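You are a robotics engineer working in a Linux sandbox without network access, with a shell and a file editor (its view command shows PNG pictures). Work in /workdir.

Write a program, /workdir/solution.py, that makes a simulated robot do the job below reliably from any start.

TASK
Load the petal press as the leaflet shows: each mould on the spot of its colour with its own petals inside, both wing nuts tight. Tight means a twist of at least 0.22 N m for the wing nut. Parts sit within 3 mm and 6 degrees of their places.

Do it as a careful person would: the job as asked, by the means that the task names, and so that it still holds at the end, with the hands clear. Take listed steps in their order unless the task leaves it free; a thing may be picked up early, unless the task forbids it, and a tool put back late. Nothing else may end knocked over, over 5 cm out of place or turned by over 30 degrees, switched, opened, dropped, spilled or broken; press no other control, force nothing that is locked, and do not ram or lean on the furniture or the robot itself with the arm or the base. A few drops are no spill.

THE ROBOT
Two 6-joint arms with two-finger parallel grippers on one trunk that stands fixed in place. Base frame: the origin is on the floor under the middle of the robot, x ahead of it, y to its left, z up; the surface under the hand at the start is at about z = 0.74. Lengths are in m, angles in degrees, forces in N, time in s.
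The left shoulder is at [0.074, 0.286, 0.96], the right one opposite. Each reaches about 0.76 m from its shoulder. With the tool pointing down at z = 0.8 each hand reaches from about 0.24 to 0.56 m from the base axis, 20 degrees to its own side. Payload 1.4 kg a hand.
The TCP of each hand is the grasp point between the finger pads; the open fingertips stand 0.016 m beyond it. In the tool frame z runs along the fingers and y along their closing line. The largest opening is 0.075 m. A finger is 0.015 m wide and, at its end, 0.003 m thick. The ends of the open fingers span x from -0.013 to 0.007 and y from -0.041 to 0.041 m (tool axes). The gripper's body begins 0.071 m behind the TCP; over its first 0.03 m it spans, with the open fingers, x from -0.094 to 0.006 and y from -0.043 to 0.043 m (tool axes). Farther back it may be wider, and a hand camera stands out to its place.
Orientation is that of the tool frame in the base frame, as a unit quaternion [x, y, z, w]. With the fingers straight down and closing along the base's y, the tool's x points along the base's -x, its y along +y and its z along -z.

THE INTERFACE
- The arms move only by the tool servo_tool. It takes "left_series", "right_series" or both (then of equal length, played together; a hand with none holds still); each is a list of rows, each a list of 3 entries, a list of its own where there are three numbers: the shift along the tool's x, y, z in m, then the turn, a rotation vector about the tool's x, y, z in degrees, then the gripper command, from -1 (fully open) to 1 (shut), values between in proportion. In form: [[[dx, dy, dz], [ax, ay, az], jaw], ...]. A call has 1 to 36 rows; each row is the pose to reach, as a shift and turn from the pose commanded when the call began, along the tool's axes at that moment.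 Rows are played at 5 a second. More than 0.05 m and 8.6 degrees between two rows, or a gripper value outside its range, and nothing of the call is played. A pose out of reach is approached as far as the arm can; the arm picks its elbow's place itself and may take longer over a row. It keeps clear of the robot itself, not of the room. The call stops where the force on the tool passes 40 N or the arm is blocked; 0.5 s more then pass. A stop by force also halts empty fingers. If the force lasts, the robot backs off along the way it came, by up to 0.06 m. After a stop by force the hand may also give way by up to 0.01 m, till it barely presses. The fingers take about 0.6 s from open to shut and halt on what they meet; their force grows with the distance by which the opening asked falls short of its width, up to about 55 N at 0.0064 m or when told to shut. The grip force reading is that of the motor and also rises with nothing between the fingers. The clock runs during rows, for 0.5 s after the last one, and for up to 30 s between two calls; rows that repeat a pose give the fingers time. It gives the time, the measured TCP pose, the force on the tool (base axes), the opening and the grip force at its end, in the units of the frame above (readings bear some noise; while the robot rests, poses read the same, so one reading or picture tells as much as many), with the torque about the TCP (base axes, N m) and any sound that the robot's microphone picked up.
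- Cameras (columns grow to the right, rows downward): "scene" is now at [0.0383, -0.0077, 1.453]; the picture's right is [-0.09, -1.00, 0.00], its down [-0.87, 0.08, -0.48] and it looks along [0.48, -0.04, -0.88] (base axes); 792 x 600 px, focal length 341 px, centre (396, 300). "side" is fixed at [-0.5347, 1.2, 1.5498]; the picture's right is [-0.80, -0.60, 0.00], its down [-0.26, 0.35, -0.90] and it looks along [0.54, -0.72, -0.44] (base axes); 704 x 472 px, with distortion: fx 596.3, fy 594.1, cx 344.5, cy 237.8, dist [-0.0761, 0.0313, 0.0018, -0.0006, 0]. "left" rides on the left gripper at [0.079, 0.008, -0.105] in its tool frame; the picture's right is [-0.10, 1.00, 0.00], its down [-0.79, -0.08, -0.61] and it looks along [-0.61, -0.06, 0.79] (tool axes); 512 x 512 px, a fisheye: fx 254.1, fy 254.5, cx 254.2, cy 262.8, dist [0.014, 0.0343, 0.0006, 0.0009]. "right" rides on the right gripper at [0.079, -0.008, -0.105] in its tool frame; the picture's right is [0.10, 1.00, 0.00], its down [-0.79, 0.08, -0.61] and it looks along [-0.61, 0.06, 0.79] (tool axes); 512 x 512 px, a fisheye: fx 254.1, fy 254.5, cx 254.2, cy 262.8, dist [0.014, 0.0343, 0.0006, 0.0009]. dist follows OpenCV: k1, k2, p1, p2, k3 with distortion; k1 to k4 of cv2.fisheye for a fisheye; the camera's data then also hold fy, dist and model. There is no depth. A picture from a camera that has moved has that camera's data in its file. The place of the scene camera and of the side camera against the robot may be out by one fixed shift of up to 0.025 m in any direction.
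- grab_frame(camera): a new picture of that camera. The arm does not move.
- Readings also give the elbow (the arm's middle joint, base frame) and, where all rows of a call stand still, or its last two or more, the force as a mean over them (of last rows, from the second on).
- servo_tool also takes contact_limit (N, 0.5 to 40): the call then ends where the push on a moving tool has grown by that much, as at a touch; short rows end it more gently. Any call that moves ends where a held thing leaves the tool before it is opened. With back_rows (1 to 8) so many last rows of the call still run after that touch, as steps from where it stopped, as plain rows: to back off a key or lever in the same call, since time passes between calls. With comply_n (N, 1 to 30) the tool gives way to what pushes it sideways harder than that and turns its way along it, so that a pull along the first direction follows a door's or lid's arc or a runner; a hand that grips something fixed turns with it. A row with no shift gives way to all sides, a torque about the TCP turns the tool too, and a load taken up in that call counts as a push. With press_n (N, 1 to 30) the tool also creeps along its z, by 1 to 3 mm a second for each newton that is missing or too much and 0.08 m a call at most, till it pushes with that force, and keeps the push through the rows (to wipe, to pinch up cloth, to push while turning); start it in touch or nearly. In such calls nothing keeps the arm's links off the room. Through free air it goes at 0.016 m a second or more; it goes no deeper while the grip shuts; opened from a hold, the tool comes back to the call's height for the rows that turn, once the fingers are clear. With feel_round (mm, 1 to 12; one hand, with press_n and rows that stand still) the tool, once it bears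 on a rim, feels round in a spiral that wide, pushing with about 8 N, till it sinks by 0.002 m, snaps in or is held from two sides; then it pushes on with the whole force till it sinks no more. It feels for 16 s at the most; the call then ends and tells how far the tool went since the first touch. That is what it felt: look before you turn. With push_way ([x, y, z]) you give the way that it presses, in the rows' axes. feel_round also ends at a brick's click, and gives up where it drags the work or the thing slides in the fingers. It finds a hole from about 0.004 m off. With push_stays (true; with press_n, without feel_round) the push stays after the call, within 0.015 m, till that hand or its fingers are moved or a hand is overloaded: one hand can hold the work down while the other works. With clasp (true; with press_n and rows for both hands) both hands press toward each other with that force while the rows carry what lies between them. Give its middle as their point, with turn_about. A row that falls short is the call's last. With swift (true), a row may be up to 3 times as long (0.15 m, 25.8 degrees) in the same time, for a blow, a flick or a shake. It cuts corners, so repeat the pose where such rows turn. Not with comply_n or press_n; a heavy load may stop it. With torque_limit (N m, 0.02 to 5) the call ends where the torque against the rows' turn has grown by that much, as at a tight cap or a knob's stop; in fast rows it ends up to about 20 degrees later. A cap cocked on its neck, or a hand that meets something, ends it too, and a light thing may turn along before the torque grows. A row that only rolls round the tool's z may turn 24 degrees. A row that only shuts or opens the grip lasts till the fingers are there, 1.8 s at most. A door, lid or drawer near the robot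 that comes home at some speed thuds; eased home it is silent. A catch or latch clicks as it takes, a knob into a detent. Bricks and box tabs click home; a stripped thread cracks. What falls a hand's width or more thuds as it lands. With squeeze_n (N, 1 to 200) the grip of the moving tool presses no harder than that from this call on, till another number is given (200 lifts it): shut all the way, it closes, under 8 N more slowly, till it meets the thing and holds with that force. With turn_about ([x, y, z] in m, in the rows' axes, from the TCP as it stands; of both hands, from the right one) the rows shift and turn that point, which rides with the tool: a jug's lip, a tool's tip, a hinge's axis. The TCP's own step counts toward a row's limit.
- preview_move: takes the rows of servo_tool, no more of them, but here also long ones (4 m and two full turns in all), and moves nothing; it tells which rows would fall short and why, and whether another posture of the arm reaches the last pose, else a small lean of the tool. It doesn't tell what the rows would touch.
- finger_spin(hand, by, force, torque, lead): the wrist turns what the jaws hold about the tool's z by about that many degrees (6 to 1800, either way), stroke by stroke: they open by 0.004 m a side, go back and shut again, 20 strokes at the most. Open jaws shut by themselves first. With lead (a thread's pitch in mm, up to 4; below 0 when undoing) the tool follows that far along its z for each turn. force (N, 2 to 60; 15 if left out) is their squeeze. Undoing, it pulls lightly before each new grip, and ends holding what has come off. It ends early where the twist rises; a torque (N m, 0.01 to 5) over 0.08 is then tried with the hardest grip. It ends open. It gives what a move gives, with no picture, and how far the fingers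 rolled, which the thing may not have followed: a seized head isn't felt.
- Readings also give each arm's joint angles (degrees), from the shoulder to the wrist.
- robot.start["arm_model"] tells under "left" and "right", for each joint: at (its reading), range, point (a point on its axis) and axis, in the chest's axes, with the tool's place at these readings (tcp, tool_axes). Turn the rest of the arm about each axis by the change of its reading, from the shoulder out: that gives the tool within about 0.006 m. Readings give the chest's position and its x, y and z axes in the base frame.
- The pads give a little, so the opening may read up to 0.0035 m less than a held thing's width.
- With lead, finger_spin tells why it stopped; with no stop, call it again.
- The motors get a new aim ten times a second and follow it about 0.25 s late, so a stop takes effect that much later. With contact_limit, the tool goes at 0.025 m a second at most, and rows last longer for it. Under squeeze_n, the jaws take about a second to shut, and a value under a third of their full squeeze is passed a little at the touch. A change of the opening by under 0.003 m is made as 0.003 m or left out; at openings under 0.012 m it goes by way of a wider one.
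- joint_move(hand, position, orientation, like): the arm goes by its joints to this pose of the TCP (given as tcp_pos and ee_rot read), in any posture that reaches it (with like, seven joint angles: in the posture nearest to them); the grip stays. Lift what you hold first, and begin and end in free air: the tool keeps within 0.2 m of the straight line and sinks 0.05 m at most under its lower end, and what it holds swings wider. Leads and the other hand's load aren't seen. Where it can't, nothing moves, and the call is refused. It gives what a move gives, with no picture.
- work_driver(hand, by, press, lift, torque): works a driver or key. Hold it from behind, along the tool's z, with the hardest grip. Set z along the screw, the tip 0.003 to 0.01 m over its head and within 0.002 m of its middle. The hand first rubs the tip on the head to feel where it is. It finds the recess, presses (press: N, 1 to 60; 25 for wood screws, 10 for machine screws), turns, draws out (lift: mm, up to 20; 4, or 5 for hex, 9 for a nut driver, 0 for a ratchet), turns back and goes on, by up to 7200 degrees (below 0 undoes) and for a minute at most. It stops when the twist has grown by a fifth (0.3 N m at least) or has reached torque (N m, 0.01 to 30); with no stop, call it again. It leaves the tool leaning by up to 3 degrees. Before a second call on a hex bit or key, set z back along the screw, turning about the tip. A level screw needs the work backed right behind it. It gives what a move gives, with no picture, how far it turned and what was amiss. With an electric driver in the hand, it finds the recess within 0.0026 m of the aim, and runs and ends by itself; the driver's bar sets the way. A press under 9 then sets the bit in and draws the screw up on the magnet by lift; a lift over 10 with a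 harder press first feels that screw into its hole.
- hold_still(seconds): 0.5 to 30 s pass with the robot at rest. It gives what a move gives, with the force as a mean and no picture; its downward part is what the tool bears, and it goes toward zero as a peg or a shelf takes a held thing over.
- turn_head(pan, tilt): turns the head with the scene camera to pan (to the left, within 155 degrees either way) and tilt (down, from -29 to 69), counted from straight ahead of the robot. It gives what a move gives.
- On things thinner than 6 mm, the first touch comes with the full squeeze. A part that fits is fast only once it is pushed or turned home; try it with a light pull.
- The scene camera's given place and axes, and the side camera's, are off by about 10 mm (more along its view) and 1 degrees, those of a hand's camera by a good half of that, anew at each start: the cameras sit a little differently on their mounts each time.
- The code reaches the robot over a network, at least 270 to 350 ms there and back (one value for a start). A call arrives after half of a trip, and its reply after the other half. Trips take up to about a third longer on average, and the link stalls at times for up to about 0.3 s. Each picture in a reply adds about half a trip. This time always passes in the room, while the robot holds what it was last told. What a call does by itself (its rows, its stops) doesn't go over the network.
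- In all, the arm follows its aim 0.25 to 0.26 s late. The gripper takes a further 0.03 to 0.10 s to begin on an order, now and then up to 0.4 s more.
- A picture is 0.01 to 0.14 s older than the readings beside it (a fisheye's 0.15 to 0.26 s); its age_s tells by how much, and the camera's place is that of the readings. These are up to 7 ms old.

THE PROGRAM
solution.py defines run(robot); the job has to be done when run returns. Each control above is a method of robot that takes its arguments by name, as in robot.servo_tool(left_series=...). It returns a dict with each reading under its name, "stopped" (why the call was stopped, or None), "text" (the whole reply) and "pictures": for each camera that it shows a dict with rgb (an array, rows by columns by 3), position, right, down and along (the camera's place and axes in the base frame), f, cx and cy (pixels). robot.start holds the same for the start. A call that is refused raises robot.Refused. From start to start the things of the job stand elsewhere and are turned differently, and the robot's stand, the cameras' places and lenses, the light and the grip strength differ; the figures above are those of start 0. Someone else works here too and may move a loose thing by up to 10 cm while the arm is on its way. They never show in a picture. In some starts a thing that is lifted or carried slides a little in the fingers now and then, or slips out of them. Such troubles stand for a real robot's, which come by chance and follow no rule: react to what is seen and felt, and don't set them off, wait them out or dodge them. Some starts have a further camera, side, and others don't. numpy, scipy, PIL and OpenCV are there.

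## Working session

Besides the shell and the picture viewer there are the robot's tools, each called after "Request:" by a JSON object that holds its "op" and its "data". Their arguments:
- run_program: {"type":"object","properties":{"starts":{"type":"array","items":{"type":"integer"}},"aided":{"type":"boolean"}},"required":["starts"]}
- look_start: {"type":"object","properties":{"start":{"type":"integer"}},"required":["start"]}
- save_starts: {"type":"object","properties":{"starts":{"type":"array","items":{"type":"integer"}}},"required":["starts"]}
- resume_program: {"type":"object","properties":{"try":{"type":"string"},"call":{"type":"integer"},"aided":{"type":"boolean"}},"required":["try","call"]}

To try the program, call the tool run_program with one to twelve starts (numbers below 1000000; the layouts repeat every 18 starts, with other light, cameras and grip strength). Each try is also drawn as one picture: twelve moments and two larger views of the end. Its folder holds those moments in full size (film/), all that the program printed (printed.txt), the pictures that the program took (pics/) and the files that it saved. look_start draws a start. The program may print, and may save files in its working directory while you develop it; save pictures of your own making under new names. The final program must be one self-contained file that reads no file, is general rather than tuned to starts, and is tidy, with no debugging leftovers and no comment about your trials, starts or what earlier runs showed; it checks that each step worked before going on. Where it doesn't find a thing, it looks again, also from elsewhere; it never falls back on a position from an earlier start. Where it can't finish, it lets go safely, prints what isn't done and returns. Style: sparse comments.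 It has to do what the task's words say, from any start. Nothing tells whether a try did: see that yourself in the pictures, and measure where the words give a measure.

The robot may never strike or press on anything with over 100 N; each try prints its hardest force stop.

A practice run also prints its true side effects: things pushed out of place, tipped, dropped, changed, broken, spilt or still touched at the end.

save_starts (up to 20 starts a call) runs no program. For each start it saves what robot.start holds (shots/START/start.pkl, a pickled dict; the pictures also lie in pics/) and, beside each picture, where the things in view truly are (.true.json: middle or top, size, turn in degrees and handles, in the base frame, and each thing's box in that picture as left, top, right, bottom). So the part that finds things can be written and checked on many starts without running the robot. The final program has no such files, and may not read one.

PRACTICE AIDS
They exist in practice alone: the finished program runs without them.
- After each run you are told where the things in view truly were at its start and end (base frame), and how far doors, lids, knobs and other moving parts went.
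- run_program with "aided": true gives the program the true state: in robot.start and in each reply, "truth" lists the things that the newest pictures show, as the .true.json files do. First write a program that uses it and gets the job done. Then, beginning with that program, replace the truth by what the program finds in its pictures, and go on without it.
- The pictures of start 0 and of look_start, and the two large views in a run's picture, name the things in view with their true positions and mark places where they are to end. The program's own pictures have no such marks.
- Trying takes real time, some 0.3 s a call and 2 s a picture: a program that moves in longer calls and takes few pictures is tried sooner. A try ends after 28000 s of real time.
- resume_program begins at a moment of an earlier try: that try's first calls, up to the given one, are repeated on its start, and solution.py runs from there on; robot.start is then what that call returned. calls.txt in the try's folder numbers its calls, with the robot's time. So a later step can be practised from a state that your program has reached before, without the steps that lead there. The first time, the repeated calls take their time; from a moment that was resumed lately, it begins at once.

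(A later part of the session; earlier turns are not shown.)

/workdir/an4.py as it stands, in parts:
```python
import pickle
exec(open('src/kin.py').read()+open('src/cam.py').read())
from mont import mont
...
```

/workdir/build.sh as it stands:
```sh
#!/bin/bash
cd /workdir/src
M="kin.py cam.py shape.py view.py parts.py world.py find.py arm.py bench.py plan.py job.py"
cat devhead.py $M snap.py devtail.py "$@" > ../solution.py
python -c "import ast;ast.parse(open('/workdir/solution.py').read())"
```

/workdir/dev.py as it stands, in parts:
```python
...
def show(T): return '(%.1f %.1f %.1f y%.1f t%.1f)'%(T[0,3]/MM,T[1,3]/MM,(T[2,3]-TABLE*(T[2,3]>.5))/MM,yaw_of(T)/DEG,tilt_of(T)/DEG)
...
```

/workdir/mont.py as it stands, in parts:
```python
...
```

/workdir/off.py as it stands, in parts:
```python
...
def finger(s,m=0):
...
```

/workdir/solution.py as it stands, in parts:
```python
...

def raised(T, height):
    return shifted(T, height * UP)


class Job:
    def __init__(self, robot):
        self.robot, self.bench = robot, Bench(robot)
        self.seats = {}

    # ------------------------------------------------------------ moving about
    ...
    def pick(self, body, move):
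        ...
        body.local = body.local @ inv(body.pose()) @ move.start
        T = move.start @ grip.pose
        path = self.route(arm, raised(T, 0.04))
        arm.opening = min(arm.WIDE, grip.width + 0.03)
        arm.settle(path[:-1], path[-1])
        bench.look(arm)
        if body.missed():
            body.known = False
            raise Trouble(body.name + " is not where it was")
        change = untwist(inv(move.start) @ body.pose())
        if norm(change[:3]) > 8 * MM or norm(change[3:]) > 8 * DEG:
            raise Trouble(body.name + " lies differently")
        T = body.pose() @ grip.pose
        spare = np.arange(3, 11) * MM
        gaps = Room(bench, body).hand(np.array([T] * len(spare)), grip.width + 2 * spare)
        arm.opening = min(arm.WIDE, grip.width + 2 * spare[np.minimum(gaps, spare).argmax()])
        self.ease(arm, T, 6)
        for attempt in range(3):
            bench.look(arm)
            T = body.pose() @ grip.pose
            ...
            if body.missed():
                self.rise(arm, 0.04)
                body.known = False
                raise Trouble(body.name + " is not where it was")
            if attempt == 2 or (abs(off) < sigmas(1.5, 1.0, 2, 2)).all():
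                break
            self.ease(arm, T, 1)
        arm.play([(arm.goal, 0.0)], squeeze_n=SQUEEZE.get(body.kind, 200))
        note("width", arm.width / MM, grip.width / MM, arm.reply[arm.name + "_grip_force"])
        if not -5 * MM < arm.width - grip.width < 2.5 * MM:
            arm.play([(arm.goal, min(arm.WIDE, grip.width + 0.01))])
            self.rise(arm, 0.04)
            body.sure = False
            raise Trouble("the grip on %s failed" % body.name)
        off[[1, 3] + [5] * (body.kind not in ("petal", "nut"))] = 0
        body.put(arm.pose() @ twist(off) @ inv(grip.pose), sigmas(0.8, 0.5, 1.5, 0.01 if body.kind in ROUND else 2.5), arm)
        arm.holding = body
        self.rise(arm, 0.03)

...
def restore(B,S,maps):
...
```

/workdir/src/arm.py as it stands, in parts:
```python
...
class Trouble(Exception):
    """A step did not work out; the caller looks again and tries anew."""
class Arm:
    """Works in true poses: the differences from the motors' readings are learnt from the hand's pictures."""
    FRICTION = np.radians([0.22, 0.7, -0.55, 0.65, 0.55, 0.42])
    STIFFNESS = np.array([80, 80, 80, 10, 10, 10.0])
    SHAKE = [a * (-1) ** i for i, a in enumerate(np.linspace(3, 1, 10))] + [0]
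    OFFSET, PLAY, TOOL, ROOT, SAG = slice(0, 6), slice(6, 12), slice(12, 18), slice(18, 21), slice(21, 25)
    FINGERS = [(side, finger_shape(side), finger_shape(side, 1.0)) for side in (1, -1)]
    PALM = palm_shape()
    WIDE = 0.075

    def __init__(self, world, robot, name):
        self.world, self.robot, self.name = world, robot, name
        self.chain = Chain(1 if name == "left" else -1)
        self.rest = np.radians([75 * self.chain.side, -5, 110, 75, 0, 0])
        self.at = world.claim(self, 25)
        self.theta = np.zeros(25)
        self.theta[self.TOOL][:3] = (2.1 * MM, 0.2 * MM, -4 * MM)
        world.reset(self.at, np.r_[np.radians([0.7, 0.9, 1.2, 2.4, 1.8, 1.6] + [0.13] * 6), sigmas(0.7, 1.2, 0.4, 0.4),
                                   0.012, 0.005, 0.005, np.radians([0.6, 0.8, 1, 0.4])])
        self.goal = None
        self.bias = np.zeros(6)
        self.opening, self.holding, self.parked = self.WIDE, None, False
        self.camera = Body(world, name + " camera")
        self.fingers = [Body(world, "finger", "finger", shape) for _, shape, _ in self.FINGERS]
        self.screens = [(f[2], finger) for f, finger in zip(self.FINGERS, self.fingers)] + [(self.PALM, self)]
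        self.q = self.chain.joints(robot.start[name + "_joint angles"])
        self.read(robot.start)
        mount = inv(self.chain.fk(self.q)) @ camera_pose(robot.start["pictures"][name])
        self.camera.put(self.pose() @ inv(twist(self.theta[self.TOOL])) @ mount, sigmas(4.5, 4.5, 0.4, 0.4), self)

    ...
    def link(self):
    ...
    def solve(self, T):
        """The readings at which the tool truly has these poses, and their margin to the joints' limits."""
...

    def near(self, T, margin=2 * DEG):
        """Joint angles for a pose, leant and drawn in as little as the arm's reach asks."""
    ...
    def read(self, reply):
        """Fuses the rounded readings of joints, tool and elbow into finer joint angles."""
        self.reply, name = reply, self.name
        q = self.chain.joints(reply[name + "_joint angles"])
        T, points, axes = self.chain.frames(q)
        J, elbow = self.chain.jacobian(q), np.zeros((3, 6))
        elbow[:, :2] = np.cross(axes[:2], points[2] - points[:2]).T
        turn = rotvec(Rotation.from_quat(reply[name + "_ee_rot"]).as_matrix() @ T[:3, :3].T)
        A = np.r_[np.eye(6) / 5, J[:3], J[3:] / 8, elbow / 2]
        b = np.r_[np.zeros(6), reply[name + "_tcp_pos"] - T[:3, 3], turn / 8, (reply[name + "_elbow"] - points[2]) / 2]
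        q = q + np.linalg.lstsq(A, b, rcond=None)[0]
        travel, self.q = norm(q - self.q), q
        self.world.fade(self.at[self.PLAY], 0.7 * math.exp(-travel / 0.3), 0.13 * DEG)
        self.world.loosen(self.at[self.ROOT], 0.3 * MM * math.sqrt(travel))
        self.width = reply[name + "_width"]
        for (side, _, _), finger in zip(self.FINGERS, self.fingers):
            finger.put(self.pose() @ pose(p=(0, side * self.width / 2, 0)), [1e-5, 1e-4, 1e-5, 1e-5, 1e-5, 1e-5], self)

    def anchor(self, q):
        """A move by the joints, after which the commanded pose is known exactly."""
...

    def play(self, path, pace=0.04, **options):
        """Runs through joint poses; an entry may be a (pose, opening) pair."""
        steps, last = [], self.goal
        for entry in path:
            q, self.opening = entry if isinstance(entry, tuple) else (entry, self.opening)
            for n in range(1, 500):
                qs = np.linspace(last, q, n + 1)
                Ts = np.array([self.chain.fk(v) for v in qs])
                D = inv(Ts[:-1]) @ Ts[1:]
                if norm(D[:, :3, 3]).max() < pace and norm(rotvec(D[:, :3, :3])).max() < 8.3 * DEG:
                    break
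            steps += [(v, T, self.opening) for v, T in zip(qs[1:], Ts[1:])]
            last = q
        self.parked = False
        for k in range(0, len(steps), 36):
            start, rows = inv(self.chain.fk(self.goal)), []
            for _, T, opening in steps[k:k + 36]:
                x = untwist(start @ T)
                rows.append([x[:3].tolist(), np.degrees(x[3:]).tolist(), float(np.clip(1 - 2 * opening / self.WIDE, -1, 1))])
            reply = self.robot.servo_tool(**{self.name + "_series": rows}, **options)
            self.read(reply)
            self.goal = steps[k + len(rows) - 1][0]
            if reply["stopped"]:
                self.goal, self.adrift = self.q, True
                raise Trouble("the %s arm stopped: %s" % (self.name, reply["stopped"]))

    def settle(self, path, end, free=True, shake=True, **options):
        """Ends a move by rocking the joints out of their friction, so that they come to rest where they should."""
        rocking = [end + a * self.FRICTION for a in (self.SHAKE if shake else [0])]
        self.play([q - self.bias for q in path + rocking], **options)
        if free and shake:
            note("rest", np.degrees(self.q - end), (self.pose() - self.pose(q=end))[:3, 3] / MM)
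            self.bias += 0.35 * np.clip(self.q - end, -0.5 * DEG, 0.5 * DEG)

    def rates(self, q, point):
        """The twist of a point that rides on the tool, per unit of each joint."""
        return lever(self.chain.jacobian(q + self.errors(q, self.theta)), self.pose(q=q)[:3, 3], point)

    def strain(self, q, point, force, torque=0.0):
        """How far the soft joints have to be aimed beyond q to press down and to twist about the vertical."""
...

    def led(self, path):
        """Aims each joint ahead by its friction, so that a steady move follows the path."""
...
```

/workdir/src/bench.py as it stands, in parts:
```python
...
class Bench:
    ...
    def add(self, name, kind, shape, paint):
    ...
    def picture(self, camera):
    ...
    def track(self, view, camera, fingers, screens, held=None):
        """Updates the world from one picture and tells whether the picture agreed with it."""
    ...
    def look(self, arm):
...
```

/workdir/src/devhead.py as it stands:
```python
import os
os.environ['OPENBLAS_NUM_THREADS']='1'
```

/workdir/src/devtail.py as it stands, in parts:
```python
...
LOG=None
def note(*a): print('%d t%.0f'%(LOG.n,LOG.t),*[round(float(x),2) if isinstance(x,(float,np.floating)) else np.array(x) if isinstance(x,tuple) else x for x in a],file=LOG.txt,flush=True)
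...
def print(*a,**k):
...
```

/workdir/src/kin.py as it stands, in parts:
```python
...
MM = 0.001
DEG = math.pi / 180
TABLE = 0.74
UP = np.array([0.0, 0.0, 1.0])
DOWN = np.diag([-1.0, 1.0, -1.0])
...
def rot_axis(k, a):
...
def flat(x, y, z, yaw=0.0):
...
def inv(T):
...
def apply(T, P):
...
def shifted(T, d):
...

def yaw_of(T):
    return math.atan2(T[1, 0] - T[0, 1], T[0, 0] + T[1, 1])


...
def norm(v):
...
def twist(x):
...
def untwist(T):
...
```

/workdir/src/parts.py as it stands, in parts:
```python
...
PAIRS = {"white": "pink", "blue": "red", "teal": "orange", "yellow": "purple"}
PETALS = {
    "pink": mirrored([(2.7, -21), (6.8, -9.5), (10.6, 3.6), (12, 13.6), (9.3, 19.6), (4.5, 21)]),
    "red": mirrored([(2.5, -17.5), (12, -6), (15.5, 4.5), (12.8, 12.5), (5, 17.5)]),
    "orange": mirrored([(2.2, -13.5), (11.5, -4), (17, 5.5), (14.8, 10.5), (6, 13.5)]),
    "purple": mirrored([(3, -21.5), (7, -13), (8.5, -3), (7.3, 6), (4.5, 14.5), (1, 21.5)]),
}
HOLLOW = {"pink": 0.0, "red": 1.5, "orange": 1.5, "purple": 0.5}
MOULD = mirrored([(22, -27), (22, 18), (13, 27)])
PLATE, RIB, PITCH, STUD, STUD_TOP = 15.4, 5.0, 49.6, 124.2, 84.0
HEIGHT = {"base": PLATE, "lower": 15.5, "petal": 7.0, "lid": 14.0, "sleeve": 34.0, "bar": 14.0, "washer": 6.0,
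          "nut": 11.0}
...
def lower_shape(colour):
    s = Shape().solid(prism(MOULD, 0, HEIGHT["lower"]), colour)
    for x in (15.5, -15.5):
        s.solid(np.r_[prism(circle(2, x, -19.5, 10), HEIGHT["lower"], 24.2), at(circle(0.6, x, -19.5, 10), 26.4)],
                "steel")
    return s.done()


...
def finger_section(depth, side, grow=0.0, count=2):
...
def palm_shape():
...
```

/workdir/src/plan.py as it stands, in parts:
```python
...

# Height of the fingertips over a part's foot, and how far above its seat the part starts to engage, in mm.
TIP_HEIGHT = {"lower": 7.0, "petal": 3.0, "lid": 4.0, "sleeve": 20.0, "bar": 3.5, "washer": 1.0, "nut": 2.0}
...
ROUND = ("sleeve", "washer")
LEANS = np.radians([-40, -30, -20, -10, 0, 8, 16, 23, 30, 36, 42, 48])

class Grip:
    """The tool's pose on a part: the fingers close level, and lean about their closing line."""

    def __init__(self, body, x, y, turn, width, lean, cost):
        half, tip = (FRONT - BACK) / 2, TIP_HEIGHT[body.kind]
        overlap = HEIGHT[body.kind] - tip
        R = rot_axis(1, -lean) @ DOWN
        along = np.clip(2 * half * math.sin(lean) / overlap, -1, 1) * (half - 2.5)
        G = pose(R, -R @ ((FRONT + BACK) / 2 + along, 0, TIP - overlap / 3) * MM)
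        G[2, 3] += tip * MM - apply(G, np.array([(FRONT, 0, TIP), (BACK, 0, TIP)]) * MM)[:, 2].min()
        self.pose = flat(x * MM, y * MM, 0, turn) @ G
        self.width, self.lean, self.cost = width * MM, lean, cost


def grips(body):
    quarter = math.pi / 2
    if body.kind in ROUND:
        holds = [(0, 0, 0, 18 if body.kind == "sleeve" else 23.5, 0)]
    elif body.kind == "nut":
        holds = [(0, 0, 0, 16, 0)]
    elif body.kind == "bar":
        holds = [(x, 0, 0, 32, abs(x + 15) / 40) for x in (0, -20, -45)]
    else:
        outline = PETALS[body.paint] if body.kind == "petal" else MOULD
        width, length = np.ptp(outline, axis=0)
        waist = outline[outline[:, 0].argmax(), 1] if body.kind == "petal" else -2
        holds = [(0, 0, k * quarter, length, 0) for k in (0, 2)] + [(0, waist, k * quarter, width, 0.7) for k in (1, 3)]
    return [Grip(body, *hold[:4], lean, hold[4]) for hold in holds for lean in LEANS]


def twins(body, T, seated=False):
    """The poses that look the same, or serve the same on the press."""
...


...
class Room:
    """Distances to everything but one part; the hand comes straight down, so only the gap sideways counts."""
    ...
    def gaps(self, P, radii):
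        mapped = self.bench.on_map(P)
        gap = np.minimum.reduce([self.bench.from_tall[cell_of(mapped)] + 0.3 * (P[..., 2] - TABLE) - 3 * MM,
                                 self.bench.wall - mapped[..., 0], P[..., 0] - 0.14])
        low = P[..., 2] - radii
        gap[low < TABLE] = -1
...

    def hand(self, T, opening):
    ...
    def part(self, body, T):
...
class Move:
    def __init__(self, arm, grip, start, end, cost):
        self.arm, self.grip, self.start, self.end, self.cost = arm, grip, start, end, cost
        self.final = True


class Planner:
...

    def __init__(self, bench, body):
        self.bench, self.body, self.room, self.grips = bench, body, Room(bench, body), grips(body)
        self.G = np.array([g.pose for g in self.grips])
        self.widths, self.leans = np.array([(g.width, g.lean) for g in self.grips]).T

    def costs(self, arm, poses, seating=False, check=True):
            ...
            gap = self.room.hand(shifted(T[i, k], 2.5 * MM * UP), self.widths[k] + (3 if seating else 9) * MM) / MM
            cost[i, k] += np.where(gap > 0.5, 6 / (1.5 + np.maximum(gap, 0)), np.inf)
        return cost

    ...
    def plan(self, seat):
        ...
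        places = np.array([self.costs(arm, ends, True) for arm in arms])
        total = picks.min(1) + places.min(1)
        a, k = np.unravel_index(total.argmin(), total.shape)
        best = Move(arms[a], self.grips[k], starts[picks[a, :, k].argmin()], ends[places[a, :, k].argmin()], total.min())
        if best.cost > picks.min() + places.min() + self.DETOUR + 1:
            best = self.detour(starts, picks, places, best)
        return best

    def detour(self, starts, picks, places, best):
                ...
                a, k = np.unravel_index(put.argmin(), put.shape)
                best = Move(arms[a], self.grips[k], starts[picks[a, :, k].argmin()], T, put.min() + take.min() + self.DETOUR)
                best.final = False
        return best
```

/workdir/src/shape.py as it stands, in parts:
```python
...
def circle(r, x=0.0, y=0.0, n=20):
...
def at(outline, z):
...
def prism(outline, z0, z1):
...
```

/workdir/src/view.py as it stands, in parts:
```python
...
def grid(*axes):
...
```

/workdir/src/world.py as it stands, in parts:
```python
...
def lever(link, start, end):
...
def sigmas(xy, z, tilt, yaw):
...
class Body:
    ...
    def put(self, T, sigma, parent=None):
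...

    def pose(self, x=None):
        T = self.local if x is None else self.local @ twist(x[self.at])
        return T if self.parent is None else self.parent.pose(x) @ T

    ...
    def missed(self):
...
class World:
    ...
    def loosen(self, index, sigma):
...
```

```bash
cd /workdir && cp -r src src_old && python - <<'E'
def sub(f,a,b,n=1):
    s=open(f).read();assert s.count(a)>=1,(f,a);open(f,'w').write(s.replace(a,b) if n==0 else s.replace(a,b,n))
f='src/arm.py'
sub(f,"        self.theta[self.TOOL][:3] = (2.1 * MM, 0.2 * MM, -4 * MM)\n","")
sub(f,"self.camera.put(self.pose() @ inv(twist(self.theta[self.TOOL])) @ mount,","self.camera.put(self.pose() @ mount,")
sub(f,"""            finger.put(self.pose() @ pose(p=(0, side * self.width / 2, 0)), [1e-5, 1e-4, 1e-5, 1e-5, 1e-5, 1e-5], self)""",
"""            finger.put(self.pose() @ pose(p=self.SKIN + (0, side * self.width / 2, 0)), 1e-5 + np.eye(6)[1] * 1e-4, self)""")
sub(f,"    PALM = palm_shape()\n","    SKIN = np.array([2.1, 0.2, -4]) * MM\n    PALM = palm_shape()\n")
sub(f,"        self.rest = np.radians([75 * self.chain.side, -5, 110, 75, 0, 0])\n","        self.ready, self.rest = (np.radians([swing * self.chain.side, -5, 110, 75, 0, 0]) for swing in (0, 75))\n")
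sub(f,"        self.opening, self.holding, self.parked = self.WIDE, None, False\n","        self.opening, self.holding, self.parked, self.adrift = self.WIDE, None, False, True\n")
sub(f,"""                raise Trouble("the %s arm stopped: %s" % (self.name, reply["stopped"]))
""","""                raise Trouble("the %s arm stopped: %s" % (self.name, reply["stopped"]))
            if "out of reach" in reply["text"]:
                self.anchor(self.goal)
""")
s=open(f).read()
a=s.index("    def settle(");b=s.index("    def rates(")
s=s[:a]+'''    def settle(self, path):
        """Ends a move by rocking the joints out of their friction, so that they come to rest where they should."""
        self.play([q - self.bias for q in path + [path[-1] + a * self.FRICTION for a in self.SHAKE]])
        note("rest", np.degrees(self.q - path[-1]), (self.pose() - self.pose(q=path[-1]))[:3, 3] / MM)
        self.bias += 0.35 * np.clip(self.q - path[-1], -0.5 * DEG, 0.5 * DEG)

    def glide(self, T, step=6 * MM, press=0.0):
        """Straight up or down to a pose, with a push at the end if asked."""
        height = self.pose()[2, 3] - T[2, 3]
        heights = np.linspace(height, 0, int(abs(height) / step) + 3)[1:]
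        path = self.led([self.near(raised(T, h), 0.0) for h in heights])
        self.play(path + [path[-1] + self.strain(path[-1], T[:3, 3], f) for f in np.linspace(0, press, 2 + int(press))])

    def rise(self, height):
        self.glide(raised(self.pose(), height))

    def jaws(self, opening, **options):
        """Opens or shuts the fingers with the arm slack where it stands."""
        self.play([self.q - self.bias] * 2 + [(self.q - self.bias, opening)] * 3, **options)

'''+s[b:]
open(f,'w').write(s)
sub('src/kin.py',"def yaw_of(T):",'''def raised(T, height):
    return shifted(T, np.multiply.outer(height, UP))


def turned(T, point, angle):
    return flat(*point, angle) @ flat(*-point) @ T


def yaw_of(T):''')
sub('src/world.py',"    def pose(self, x=None):\n        T = self.local if",'''    def hang(self, parent):
        """Changes the parent, and keeps the pose and all that is known about it."""
        T, L = self.pose(), self.link()
        if parent is not None:
            L -= lever(parent.link(), parent.pose()[:3, 3], T[:3, 3])
        F = np.eye(len(self.world.P))
        F[self.at] = np.kron(np.eye(2), T[:3, :3].T) @ L
        self.world.P = F @ self.world.P @ F.T
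        self.local, self.parent = T if parent is None else inv(parent.pose()) @ T, parent

    def doubt(self, shifts=(), turns=()):
        """Allows for shifts and turns of about these sizes, given in the room's axes."""
        for index, ways in ((self.at[:3], shifts), (self.at[3:], turns)):
            V = np.reshape(ways, (-1, 3)) @ self.pose()[:3, :3]
            self.world.P[np.ix_(index, index)] += V.T @ V

    def pose(self, x=None):
        T = self.local if''')
sub('src/parts.py',"prism(circle(2, x, -19.5, 10), HEIGHT[\"lower\"], 24.2)","prism(circle(1.6, x, -19.5, 10), HEIGHT[\"lower\"], 24.2)")
f='src/plan.py'
s=open(f).read()
a=s.index("# Height of the fingertips");b=s.index("ROUND =")
s=s[:a]+'''# In mm: the fingertips over a part's foot, its seat over the plate, and where it starts to engage over its seat.
TIP_HEIGHT = {"lower": 7.0, "petal": 2.0, "lid": 3.5, "sleeve": 20.0, "bar": 3.0, "washer": 0.8, "nut": 1.5}
SEAT = {"lower": 0.0, "petal": 12.0, "lid": 19.0, "sleeve": 0.0, "bar": 34.0, "washer": 48.0, "nut": 54.0}
ENTRY = {"lower": 5.0, "petal": 3.5, "lid": 7.4, "sleeve": 68.6, "bar": 34.6, "washer": 20.6, "nut": 14.6}
'''+s[b:]
s=s.replace("+ 0.3 * (P[..., 2] - TABLE) - 3 * MM","+ 0.3 * (P[..., 2] - TABLE) - 8 * MM").replace("P[..., 0] - 0.14]","P[..., 0] - 0.15]")
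s=s.replace('''    def __init__(self, arm, grip, start, end, cost):
        self.arm, self.grip, self.start, self.end, self.cost = arm, grip, start, end, cost
        self.final = True
''','''    def __init__(self, body, arm, grip, start, end, cost, final):
        self.body, self.arm, self.grip, self.start, self.end = body, arm, grip, start, end
        self.cost, self.final = cost, final
''')
s=s.replace('''    def __init__(self, bench, body):
        self.bench, self.body, self.room, self.grips = bench, body, Room(bench, body), grips(body)
''','''    def __init__(self, bench, body, holds=None):
        self.bench, self.body, self.room = bench, body, Room(bench, body)
        self.grips = [Grip(body, *hold, lean) for hold in holds or holds_of(body) for lean in LEANS]
''')
s=s.replace("def __init__(self, body, x, y, turn, width, lean, cost):","def __init__(self, body, x, y, turn, width, cost, lean):")
a=s.index("def grips(body):");b=s.index("def twins(")
s=s[:a]+'''def holds_of(body):
    """Where the fingers may take a part: x, y, turn, width and cost."""
    if body.kind in (*ROUND, "nut"):
        return [(0, 0, 0, {"sleeve": 18, "washer": 23.5, "nut": 16}[body.kind], 0)]
    if body.kind == "bar":
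        return [(x, 0, 0, 32, abs(x + 15) / 40) for x in (0, -20, -45)]
    outline = PETALS[body.paint] if body.kind == "petal" else MOULD
    width, length = np.ptp(outline, axis=0)
    waist = outline[outline[:, 0].argmax(), 1] if body.kind == "petal" else -2
    return [(0, waist, k * math.pi / 2, width, 0.7) if k % 2 else (0, 0, k * math.pi / 2, length, 0) for k in range(4)]


'''+s[b:]
s=s.replace('''            cost[i, k] += np.where(gap > 0.5, 6 / (1.5 + np.maximum(gap, 0)), np.inf)''','''            cost[i, k] += np.where(gap > 0.5, 8 / (0.5 + np.maximum(gap, 0)), np.inf)''')
s=s.replace('''        total = picks.min(1) + places.min(1)
        a, k = np.unravel_index(total.argmin(), total.shape)
        best = Move(arms[a], self.grips[k], starts[picks[a, :, k].argmin()], ends[places[a, :, k].argmin()], total.min())
''','''        if self.body.kind == "nut":
            places = np.max([np.roll(places, k, 1) for k in range(5)], 0)
        total = picks.min(1) + places.min(1)
        a, k = np.unravel_index(total.argmin(), total.shape)
        best = Move(self.body, arms[a], self.grips[k], starts[picks[a, :, k].argmin()], ends[places[a, :, k].argmin()],
                    total.min(), True)
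''')
s=s.replace('''                best = Move(arms[a], self.grips[k], starts[picks[a, :, k].argmin()], T, put.min() + take.min() + self.DETOUR)
                best.final = False
''','''                best = Move(self.body, arms[a], self.grips[k], starts[picks[a, :, k].argmin()], T,
                            put.min() + take.min() + self.DETOUR, False)
''')
open(f,'w').write(s)
E
cat > src/job.py <<'E'


# ---------------------------------------------------------------- the job

SQUEEZE = {"petal": 6, "lower": 40, "lid": 40}
# How far a part is aimed below where it engages, and how far it has to sink to count as entered, in mm.
PECK = {"lower": (7, 3.2), "petal": (3, 1.0), "lid": (8, 4.2), "nut": (7, 3.5)}
TIGHT = 0.42


class Job:
    def __init__(self, robot):
        self.robot, self.bench = robot, Bench(robot)
        b = self.bench
        self.stages = [b.lowers, b.petals, b.lids, b.sleeves, [b.bar], b.washers, b.nuts]
        self.tight = set()

    # ------------------------------------------------------------ where things belong

    def seats(self, body):
        """The places of a part, in the axes of the press."""
        if body.kind in ("lower", "petal", "lid"):
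            xs = [PITCH * (list(PAIRS.values() if body.kind == "petal" else PAIRS).index(body.paint) - 1.5)]
        else:
            xs = [0] if body.kind == "bar" else [-STUD, STUD]
        return [flat(x * MM, HOLLOW.get(body.paint, 0) * MM, (PLATE + SEAT[body.kind]) * MM) for x in xs]

    def offset(self, body, seat):
        return untwist(inv(self.bench.base.pose() @ seat) @ body.pose())

    def sits(self, body, seat):
        if not body.known or body.parent is not self.bench.base:
            return False
        off = min((self.offset(body, T) for T in twins(body, seat, True)), key=lambda x: abs(x[5]))
        limit = sigmas(3, 8 if body.kind == "nut" else 3, 6, 20) if len(self.seats(body)) == 2 else sigmas(2.2, 2.2, 4, 4.5)
        return (abs(off) < limit).all()

    def seated(self, body):
        return any(self.sits(body, seat) for seat in self.seats(body))

    def height(self, body, seat):
        """The highest point of a part's foot over its seat."""
        foot = body.shape.corners[body.shape.corners[:, 2] == 0] * (0.8 if body.kind in ("lower", "lid", "bar") else 0)
        return apply(inv(self.bench.base.pose() @ seat) @ body.pose(), foot)[:, 2].max()

    # ------------------------------------------------------------ moving about

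    def route(self, arm, T):
        """Joint poses that lead to T as low and as straight as is safe."""
        q0, q1 = arm.ready if arm.parked else arm.q, arm.near(T)
        start, body = arm.pose(q=q0), arm.holding
        n = int(max(norm((T - start)[:3, 3]) / 0.035, norm(untwist(inv(start) @ T)[3:]) / 0.13, abs(q1 - q0)[5] / 0.2))
        shares = np.linspace(0, 1, 2 * n + 3)
        line = np.array([pose(arm.pose(q=q0 + s * (q1 - q0))[:3, :3], (start + s * (T - start))[:3, 3]) for s in shares])
        room, lifts, ways = Room(self.bench, body), np.arange(0, 0.125, 0.008), []
        for bulge in (0, -0.03, 0.03, -0.06, 0.06, -0.1):
            way = shifted(line, np.outer(np.minimum(1, 4 * np.minimum(shares, 1 - shares)), (bulge, 0, 0)))
            trials = np.concatenate([raised(way, h - 0.018) for h in lifts])
            gap = room.hand(trials, arm.width if body else max(arm.width, arm.opening))
            if body:
                gap = np.minimum(gap, room.part(body, trials @ body.local))
            merit = np.minimum(gap, 0.012).reshape(len(lifts), -1) - 0.02 * lifts[:, None]
            ways.append((merit.max(0)[1:-1].min() - 0.02 * abs(bulge), raised(way, lifts[merit.argmax(0)])))
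            if ways[-1][0] > 0.009 or n < 2:
                break
        way = max(ways, key=lambda w: w[0])[1]
        z = np.pad(way[:, 2, 3], 1, "edge")
        z = np.max([z[:-2], z[1:-1], z[2:]], 0)
        way[:, 2, 3] = np.minimum(np.maximum.accumulate(z), np.maximum.accumulate(z[::-1])[::-1])
        return [arm.ready] * arm.parked + [arm.near(P) for P in way[::2]] + [q1]

    def park(self, arm):
        if not arm.parked:
            arm.play(self.route(arm, arm.pose(q=arm.ready)) + [arm.rest])
            arm.parked = True

    def go(self, arm, T, opening=None):
        for other in self.bench.arms:
            if other is not arm:
                self.park(other)
        if opening is not None:
            arm.opening = min(opening, arm.WIDE)
        arm.settle(self.route(arm, T))

    def clearance(self, body, T, width, spares):
        """The opening that keeps the fingers farthest from both the part and its neighbours."""
        gaps = Room(self.bench, body).hand(np.array([raised(T, 2.5 * MM)] * len(spares)), width + 2 * spares)
        return min(Arm.WIDE, width + 2 * spares[np.minimum(gaps, spares).argmax()])

    # ------------------------------------------------------------ one part

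    def sight(self, arm, body):
        self.bench.look(arm)
        if body.missed():
            body.known = False
            raise Trouble(body.name + " is not where it was")

    def grasp(self, arm, body, grip):
        planned = body.pose()
        self.go(arm, raised(planned @ grip.pose, 0.035), grip.width + 0.03)
        self.sight(arm, body)
        change = untwist(inv(planned) @ body.pose())
        if norm(change[:3]) > 8 * MM or norm(change[3:]) > 8 * DEG:
            raise Trouble(body.name + " lies differently")
        arm.opening = self.clearance(body, body.pose() @ grip.pose, grip.width, np.arange(3, 11) * MM)
        above = (body.shape.corners[:, 2].max() / MM - TIP_HEIGHT[body.kind] + 6) * MM
        arm.settle([arm.near(raised(body.pose() @ grip.pose, above), 0.0)])
        aim = np.zeros(6)
        for attempt in range(4):
            arm.glide(body.pose() @ grip.pose @ twist(aim), 3 * MM)
            self.sight(arm, body)
            off = untwist(inv(arm.pose()) @ body.pose() @ grip.pose)
            note("pick", body.name, "off", off[:3] / MM, off[3:] / DEG, "support", round(body.support, 2))
            if attempt == 3 or (abs(off) < sigmas(2 + 0.5 * attempt, 1.2, 2.5, 2.5)).all():
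                break
            aim += 0.7 * np.clip(off, -sigmas(4, 3, 3, 3), sigmas(4, 3, 3, 3))
            arm.rise(6 * MM)
        arm.jaws(0.0, squeeze_n=SQUEEZE.get(body.kind, 200))
        note("width", arm.width / MM, grip.width / MM, arm.reply[arm.name + "_grip_force"])
        if not -4.5 * MM < arm.width - grip.width < 2.5 * MM:
            body.sure = False
            self.bench.world.loosen(body.at, sigmas(3, 0, 0, 3))
            raise Trouble("the grip on %s failed" % body.name)
        off[[1, 3] + [5] * (body.kind not in ("petal", "nut"))] = 0
        body.local = body.local @ inv(body.pose()) @ arm.pose() @ twist(off) @ inv(grip.pose)
        self.bench.world.loosen(body.at, sigmas(0.8, 0.3, 0.7, 0 if body.kind in ROUND else 2))

    def pick(self, move):
        arm, body = move.arm, move.body
        body.local = body.local @ inv(body.pose()) @ move.start
        self.bench.world.loosen(body.at, sigmas(1, 0, 0, 0))
        self.grasp(arm, body, move.grip)
        arm.holding = body
        self.bench.look(arm)
        body.hang(arm)
        note("took", body.name, body.local[:3, 3] / MM, round(body.support, 2))
        arm.rise(0.02)

    def watch(self, arm):
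        """Looks at the held part, which may have sagged in the fingers."""
        body, (x, y, _) = arm.holding, arm.pose()[:3, :3].T
        body.doubt([MM * UP, 0.25 * MM * x, 0.1 * MM * y], [1.2 * DEG * y, 0.2 * DEG * x, 0.3 * DEG * UP])
        view = self.bench.look(arm)
        if body.support < 0.5:
            note("regain", body.support)
            body.doubt([3 * MM * UP, 1.5 * MM * x], [5 * DEG * y, 2 * DEG * UP])
            self.bench.track(view, arm.camera, [], arm.screens, body)

    def insert(self, arm, body, seat):
        """Comes down on the place again and again, a little aside each time, until the part goes in."""
        base, entry = self.bench.base, ENTRY[body.kind] * MM
        depth, enough = np.array(PECK.get(body.kind, (11, 6))) * MM
        learnt = np.zeros(6)
        for attempt in range(14):
            reach, way = 0.55 * MM * math.sqrt(max(0, attempt - 1)) * (body.kind != "petal"), 2.4 * attempt
            aim = np.array([reach * math.cos(way), reach * math.sin(way), 0, 0, 0, 0])

            def tool(height, extra=0):
                return raised(base.pose() @ seat @ twist(aim + extra), height) @ inv(body.local)

            if attempt:
                arm.rise(entry + 5 * MM - self.offset(body, seat)[2])
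            arm.settle([arm.near(tool(entry + 7 * MM, learnt), 0.0)])
            if not attempt:
                self.watch(arm)
            arm.glide(tool(entry - depth, learnt), 2 * MM, 0.0 if body.kind == "petal" else 1.5)
            self.watch(arm)
            off = self.offset(body, seat)
            note("PECK", body.name, attempt, (entry - self.height(body, seat)) / MM, off[:3] / MM, off[3:] / DEG, "aim", aim[:2] / MM, round(body.support, 2), body.local[:3, 3] / MM)
            entered = entry - self.height(body, seat) > enough
            if body.kind == "petal":
                entered = norm(off[:2]) < (0.9 + 0.15 * attempt) * MM and abs(off[5]) < 2.5 * DEG and (entered or attempt > 1)
            if entered and (body.kind != "nut" or self.start_thread(arm, body, seat)):
                return
            learnt += 0.5 * np.clip(aim - off, -sigmas(2, 0, 0, 1), sigmas(2, 0, 0, 1))
        raise Trouble(body.name + " does not go in")

    def place(self, move):
        arm, body, base = move.arm, move.body, self.bench.base
        seat = inv(base.pose()) @ move.end
        self.pick(move)
        self.go(arm, raised(base.pose() @ seat, (ENTRY[body.kind] * move.final + 14) * MM) @ inv(body.local))
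        self.watch(arm)
        note("held", body.name, self.offset(body, seat)[:3] / MM, round(body.support, 2), body.local[:3, 3] / MM)
        if move.final:
            self.insert(arm, body, seat)
        if not move.final or (body.kind not in ("petal", "nut") and self.height(body, seat) > MM):
            arm.glide(raised(base.pose() @ seat, -1.5 * MM) @ inv(body.local), 4 * MM, 1.0)
        note("down", self.offset(body, seat)[:3] / MM)
        self.release(arm, base if move.final else None)
        self.sight(arm, body)
        x = self.offset(body, seat)
        note("RESULT", body.name, move.final, self.seated(body), x[:3] / MM, x[3:] / DEG, "support", round(body.support, 2))

    def release(self, arm, parent):
        body, arm.holding = arm.holding, None
        body.hang(parent)
        arm.jaws(self.clearance(body, arm.pose(), arm.width, np.array([2, 3, 4.5, 6]) * MM))
        T, yaw = body.pose(), 0.01 if body.kind in ROUND else 0.06 / body.shape.radius
        if parent is None:
            body.put(flat(T[0, 3], T[1, 3], TABLE, yaw_of(T)), sigmas(2, 0.05, 0.05, yaw))
        else:
            self.bench.world.loosen(body.at, sigmas(0.6, 1.5, 1.5, yaw))
        arm.rise(0.03)

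    # ------------------------------------------------------------ the wing nuts

    def start_thread(self, arm, nut, seat):
        """Turns the nut under a light push, then tries with a pull whether the thread has taken."""
        T, axis = arm.pose(), nut.pose()[:3, 3]
        turn = arm.led([arm.near(turned(T, axis, -a * DEG), 0.0) for a in range(5, 61, 5)])
        arm.play([q + arm.strain(q, axis, 3) for q in turn])
        arm.play([arm.q - arm.bias + arm.strain(arm.q, axis, -force) for force in (0, 2, 4, 5, 5)])
        self.watch(arm)
        note("THREAD", self.height(nut, seat) / MM)
        return self.height(nut, seat) < 8.5 * MM

    def run_down(self, nut):
        """Pushes a wing round with the shut fingertips, and tells whether the nut has come to bear."""
        seat = min(self.seats(nut), key=lambda S: norm(self.offset(nut, S)[:2]))
        arm, orbit = Planner(self.bench, nut).orbit((self.bench.base.pose() @ seat)[:3, 3])
        above = raised(pose(orbit[0, :3, :3], orbit[:, :3, 3].mean(0)), 0.03)

        def on_stud(T):
            return shifted(T, (self.bench.base.pose() @ seat)[:3, 3])

        self.go(arm, on_stud(above), 0.06)
        self.sight(arm, nut)
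        first = abs((orbit[:, :3, 3] - above[:3, 3]) @ nut.pose()[:3, 1]).argmax()
        orbit = on_stud(np.roll(orbit, -first, 0))
        arm.opening = 0.0
        arm.settle([arm.near(raised(orbit[0], 0.025), 0.0)])
        arm.glide(orbit[0])
        for k in range(1, 3 * len(orbit), 3):
            steps = orbit.take(range(k, k + 3), 0, mode="wrap")
            arm.play(arm.led([arm.near(T, 0.0) for T in steps]))
            bears = norm((steps[-1] - arm.pose())[:2, 3]) > 9 * MM
            note("stir", k, len(orbit), (steps[-1] - arm.pose())[:3, 3] / MM)
            if bears:
                break
        arm.jaws(0.0)
        arm.rise(0.025)
        nut.sure = False
        self.bench.world.loosen(nut.at, sigmas(0.2, 2.5, 1, 10))
        self.go(arm, on_stud(above), 0.06)
        self.sight(arm, nut)
        note("STIRRED", bears, k / len(orbit), self.offset(nut, seat)[:3] / MM, nut.support)
        return bears

    def wrench(self, nut):
        """Grips the nut and twists it, and tells whether it withstood the full torque."""
        arm, grip, room = Planner(self.bench, nut, NUT_HOLDS).wrench()
        note("WRENCH", arm.name, grip.width / MM, grip.lean / DEG, room / DEG)
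        self.grasp(arm, nut, grip)
        T, axis, angle, stalls = arm.pose(), nut.pose()[:3, 3], 0.0, 0
        while stalls < 2 and angle < room:
            q = arm.near(turned(T, axis, -angle), 0.0)
            ahead = arm.near(turned(T, axis, -angle - DEG), 0.0) - q
            aim = q - arm.bias + abs(arm.FRICTION) * np.clip(ahead / (0.15 * DEG), -1, 1)
            arm.play([aim + arm.strain(q, axis, 0.5, -TIGHT)] * 4)
            before, angle = angle, -yaw_of(arm.pose() @ inv(T))
            stalls = stalls + 1 if angle - before < 0.2 * DEG else 0
            note("twist", angle / DEG, (arm.goal + arm.bias - arm.q) / DEG, arm.reply[arm.name + "_moment"], arm.width / MM)
        arm.jaws(grip.width + 0.014)
        self.bench.world.loosen(nut.at, sigmas(0.3, 0.5, 1, 8))
        nut.local, nut.sure = nut.local @ flat(0, 0, 0, -angle), False
        arm.rise(0.035)
        self.sight(arm, nut)
        note("TWISTED", angle / DEG, show(nut.pose()))
        return stalls == 2

    def tighten(self, nut):
        for _ in range(10):
            try:
                if not nut.known:
                    self.survey()
                if self.run_down(nut) and self.wrench(nut):
                    self.tight.add(nut)
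                    return
            except Trouble as trouble:
                self.recover(trouble)

    # ------------------------------------------------------------ the whole job

    def recover(self, trouble):
        print(trouble)
        for arm in self.bench.arms:
            if arm.parked:
                continue
            body = arm.holding
            if body and arm.width > 8 * MM:
                self.release(arm, self.bench.base)
                self.bench.look(arm)
            elif body:
                body.known, body.parent, arm.holding = False, None, None
            elif arm.opening == 0 and arm.width > 3 * MM:
                arm.jaws(arm.width + 0.012)
            arm.rise(max(0.01, 0.83 - arm.pose()[2, 3]))
            if arm.adrift:
                arm.anchor(arm.near(raised(arm.pose(), 0.02)))
            self.bench.picture(arm.name)

    def survey(self):
        for arm in self.bench.arms:
            self.park(arm)
        self.bench.survey()

    def prepare(self):
        """Finds the parts with the head, and learns each arm's errors from a few pictures."""
        bench = self.bench
        for arm in bench.arms:
            arm.anchor(arm.rest)
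            arm.parked = True
        self.robot.turn_head(pan=0, tilt=58)
        self.survey()
        for arm in bench.arms[::-1]:
            side, (x, y, _) = arm.chain.side, bench.base.pose()[:3, 3]
            for dy, z, yaw, opening in ((0.15, 0.92, 0.0, 0.075), (0.25, 0.88, 0.9, 0.0), (0.12, 0.87, -1.3, 0.04)):
                self.go(arm, pose(rot_axis(2, yaw * side) @ DOWN, (x - 0.07, y + dy * side + 0.04, z)), opening)
                bench.look(arm)

    def next_move(self, stage, todo):
        moves = [Planner(self.bench, b).plan(self.bench.base.pose() @ seat) for b in todo if b.known
                 for seat in self.seats(b) if not any(self.sits(other, seat) for other in stage)]
        moves = [m for m in moves if m.cost < np.inf]
        if not moves:
            raise Trouble("found no way to fit " + ", ".join(b.name for b in todo))
        move = min(moves, key=lambda m: 0.3 * m.cost + m.arm.parked - 3 * m.grip.cost * m.final)
        note("PLAN", move.body.name, move.arm.name, round(move.grip.lean / DEG), move.grip.width / MM, round(move.cost, 1), move.final, show(move.start), show(move.end))
        return move

    def fill(self, stage):
        for _ in range(3 * len(stage) + 5):
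            todo = [b for b in stage if not self.seated(b)]
            if not todo:
                return True
            try:
                if not all(b.known for b in todo):
                    self.survey()
                self.place(self.next_move(stage, todo))
            except Trouble as trouble:
                self.recover(trouble)
        return False

    def work(self):
        self.prepare()
        if all(self.fill(stage) for stage in self.stages):
            for nut in self.bench.nuts:
                self.tighten(nut)
        self.survey()


def run(robot):
    Job(robot).work()
E
cat >> src/plan.py <<'E'

    def orbit(self, seat):
        """An arm, and tool poses about the nut's seat that take the shut fingertips clockwise round its hub."""
        tips = np.array([p for depth in (0, 3, 6, 9) for side in (1, -1) for p in finger_section(depth, side, 0.7)]) * MM
        best = (np.inf, None, None)
        for yaw, lean in grid(np.radians(np.arange(0, 360, 15)), LEANS[2:-2]):
            R = rot_axis(2, yaw) @ rot_axis(1, -lean) @ DOWN
            V = tips @ R.T
            ring = (circle(10.5 * MM)[:, None] - V[:, :2]).reshape(-1, 2)
            ring = ring[ConvexHull(ring).vertices[::-1]]
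            ring = np.r_[ring, ring[:1]]
            along = np.r_[0, np.cumsum(norm(np.diff(ring, axis=0)))]
            ring = np.stack([np.interp(np.arange(27) / 27 * along[-1], along, c) for c in ring.T], -1)
            T = pose(R, at(ring, 11 * MM - V[:, 2].min()))
            for arm in self.bench.arms:
                margin = arm.solve(shifted(np.r_[T, raised(T, 0.03)], seat))[1].min()
                cost = (lean / DEG / 20) ** 2 + (8 * DEG / margin) ** 2 + 0.5 * arm.parked
                if margin > 2 * DEG and cost < best[0]:
                    gap = self.room.hand(shifted(T[::3], seat + 6 * MM * UP), 0.0).min()
                    best = min(best, (cost + 0.03 / max(gap, 1e-5), arm, T), key=lambda b: b[0])
        if best[0] > 100:
            raise Trouble("found no way round " + self.body.name)
        return best[1:]

    def wrench(self):
        """An arm, a grip on the nut as it stands, and how far it can then be turned."""
        angles = np.radians(np.arange(0, 91, 10))
        poses = self.body.pose() @ pose(rot_axis(2, -angles))
        costs = np.maximum.accumulate([self.costs(arm, poses, True) for arm in self.bench.arms], 1)
        room = (costs < np.inf).sum(1)
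        total = costs[:, 2] + 6 / np.maximum(room, 1)
        a, k = np.unravel_index(total.argmin(), total.shape)
        if total[a, k] == np.inf:
            raise Trouble("found no grip to tighten " + self.body.name)
        return self.bench.arms[a], self.grips[k], angles[room[a, k] - 1]
E
python - <<'E'
f='/workdir/src/plan.py';s=open(f).read()
s=s.replace('LEANS = np.radians','NUT_HOLDS = [(0, 0, k * math.pi / 2, 37.5 if k % 2 else 16, 0.5 * (k % 2)) for k in range(4)]\nLEANS = np.radians')
open(f,'w').write(s)
E
cat > src/x2.py <<'E'
def main(job):
    job.prepare();ok=[job.fill(s) for s in job.stages]
    for n in job.bench.nuts:
        if job.seated(n): job.tighten(n)
    job.survey();builtins.print('stages',ok,'tight',len(job.tight),'t',round(LOG.t))
E
./build.sh x2.py
```

```text
(no output)
```

```bash
cd /workdir && cat > mock.py <<'E'
"""dry run of the job from a logged survey, with ideal arms and no pictures"""
from lv import *
import dev
V='v' in sys.argv
def nt(*a):
    if V or a[0] in('PLAN','WRENCH'): OUT.append(a)
dev.note=nt
def dry(run):
    L,R,B0,maps=opening(run);job=Job(R);B=job.bench
    n=[n for n in L if L[n]['call']=='grab_frame'][6]+1
    restore(B,pickle.loads(L[n]['state']),maps);stat=dict(rows=0,gap=1,x=1)
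    def play(s,path,**k):
        for e in path:
            q,s.opening=e if isinstance(e,tuple) else (e,s.opening)
            T=s.pose(q=q);stat['rows']+=1
            if not np.allclose(q,s.rest): stat['x']=min(stat['x'],(apply(T,Room.POINTS)[:,0]-Room.RADII).min())
        s.q=s.goal=q;s.parked=False
        if 'squeeze_n' in k: s.width=job.w
        elif s.opening>0 or not(s.holding or job.wr): s.width=s.opening
    Arm.play=play;Arm.led=lambda s,p:list(p);Arm.strain=lambda *a,**k:0
    for a in B.arms: a.bias*=0
    def look(s,arm):
        for b in s.parts: b.seen,b.support=20,1.
    Bench.look=look;Bench.survey=lambda s:None;Bench.picture=lambda s,c:None
    g=job.grasp;job.wr=False
    def grasp(arm,body,grip): job.w=grip.width;g(arm,body,grip)
    job.grasp=grasp
    rel=job.release
    def release(arm,parent):
        b=arm.holding;rel(arm,parent)
        if parent: b.local[2,3]=job.seats(b)[0][2,3]
    job.release=release
    t=time.time();ok=[job.fill(s) for s in job.stages]
    for nut in B.nuts:
        if job.seated(nut):
            try: job.run_down(nut);job.wr=True;job.wrench(nut)
            except Trouble as e: print(e)
            job.wr=False
    job.survey();print(run,round(time.time()-t,1),'ALL' if all(ok) else ok,stat)
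for run in [a for a in sys.argv[1:] if '_' in a]:
    OUT=[];seen=set();dev.print=lambda *a:(str(a) in seen or print(*a),seen.add(str(a)))
    dry(run)
    if V:
        for o in OUT: print(*o)
    else: print('   ',' '.join('%s:%s%d/%.0f%s'%(o[1][:3],o[2][0],o[3],o[5],('x' if o[4]==44 else '')+('' if o[6] else '>')) if o[0]=='PLAN' else 'W%s%d/%d/%d'%(o[1][0],o[3],o[2],o[4]) for o in OUT))
E
python mock.py 008_start0 008_start3 008_start4 008_start5 008_start6 008_start13 2>&1 | tail -40
```

```text
008_start0 15.6 ALL {'rows': 4321, 'gap': 1, 'x': np.float64(0.15082361036222286)}
    whi:l0/1 blu:l16/2 tea:l23/3 yel:r8/1 ora:r0/2 pin:r0/2 red:r0/2 pur:r0/2 whi:l23/4x blu:l8/2 tea:l23/3 yel:l0/5> yel:r0/1 sle:r0/2 sle:r0/2 cla:r0/1 was:r0/1 was:r0/1 nut:r0/2 nut:r0/2 Wr0/37/90 Wl0/37/90
008_start3 20.4 ALL {'rows': 4516, 'gap': 1, 'x': np.float64(0.15636164830781168)}
    blu:r0/1 yel:r16/3 tea:l0/5> tea:r0/1 whi:l0/5> whi:r0/1 red:r8/2 pin:r8/2 ora:r8/2 pur:r0/2 whi:r0/2x yel:r0/1 blu:l23/3 tea:l23/6x> tea:r0/1 sle:r0/2 sle:r0/2 cla:r0/1 was:r0/1 was:r0/1 nut:r0/2 nut:r16/3 Wr0/37/90 Wr8/37/59
found no way to fit orange petals
008_start4 17.2 [True, False, True, True, True, True, True] {'rows': 4440, 'gap': 1, 'x': np.float64(0.15100573743786477)}
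    tea:l23/4x blu:l8/2 whi:l23/3 yel:l30/5 red:r8/2 pur:r0/2 pin:r0/2 whi:l0/2x yel:l-30/5x tea:r-10/2 blu:l-10/6x> blu:r0/1 sle:r0/2 sle:r0/2 cla:r0/1 was:r0/1 was:r0/1 nut:r0/2 nut:r0/2 Wr8/37/90 Wl8/37/90
008_start5 16.7 ALL {'rows': 4803, 'gap': 1, 'x': np.float64(0.1521050054764697)}
    blu:l36/7x whi:l30/4 tea:l0/7> tea:r23/3 yel:l36/10> yel:r23/3 red:r8/2 pin:r16/3 pur:r0/2 ora:r8/3 whi:r16/2 tea:r23/4 blu:l0/6> blu:r0/2 yel:l-20/6> yel:r0/1 sle:r0/2 sle:r-20/3 cla:r0/1 was:r0/1 was:l-10/2 nut:r0/2 nut:r30/6 Wr0/37/70 Wl23/16/90
008_start6 18.7 ALL {'rows': 4811, 'gap': 1, 'x': np.float64(0.14604506374850443)}
    whi:l30/6x blu:l0/5x> blu:r0/1 yel:l0/5x> yel:r0/1 tea:l0/5x> tea:r0/1 ora:r8/2 red:r8/2 pin:r8/2 pur:r0/2 whi:r0/1 tea:r8/2 yel:r-20/2 blu:l0/5x> blu:r0/1 sle:r-10/2 sle:r-10/2 cla:r0/1 was:r0/1 was:r0/2 nut:r0/2 nut:r23/4 Wr0/37/90 Wr16/37/90
Traceback (most recent call last):
  File "/workdir/mock.py", line 42, in <module>
    dry(run)
    ~~~^^^^^
  File "/workdir/mock.py", line 11, in dry
    restore(B,pickle.loads(L[n]['state']),maps);stat=dict(rows=0,gap=1,x=1)
                           ~^^^
KeyError: 18
```

```bash
cd /workdir && grep seek runs/008_start4/notes.txt | grep petal | head -4; cat > src/x2.py <<'E'
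def main(job):
    global TIGHT
    job.prepare();ok=[job.fill(s) for s in job.stages];s=int(os.getcwd().split('start')[-1])
    for i,n in enumerate(job.bench.nuts):
        NUT_HOLDS[:]=[h[:4]+(3*((k+i)%2),) for k,h in enumerate(NUT_HOLDS)]
        if job.seated(n): job.tighten(n)
    if s%3==0 and n in job.tight:
        for TIGHT in(.3,.6,.8,1.0,1.3):
            note('RAMP',TIGHT);job.wrench(n)
    job.survey();builtins.print('stages',ok,'tight',len(job.tight),'t',round(LOG.t))
E
./build.sh x2.py
```

```text
4 t6 seek pink petals 0.64 (329.5 -377.4 16.0 y-83.9 t0.0)
4 t6 seek red petals 0.76 (343.9 -478.9 16.0 y-90.0 t0.0)
4 t6 seek orange petals 0.5 (324.1 -325.8 16.0 y-83.0 t0.0)
4 t6 seek purple petals 0.78 (337.4 -428.6 16.0 y-85.0 t0.0)
```

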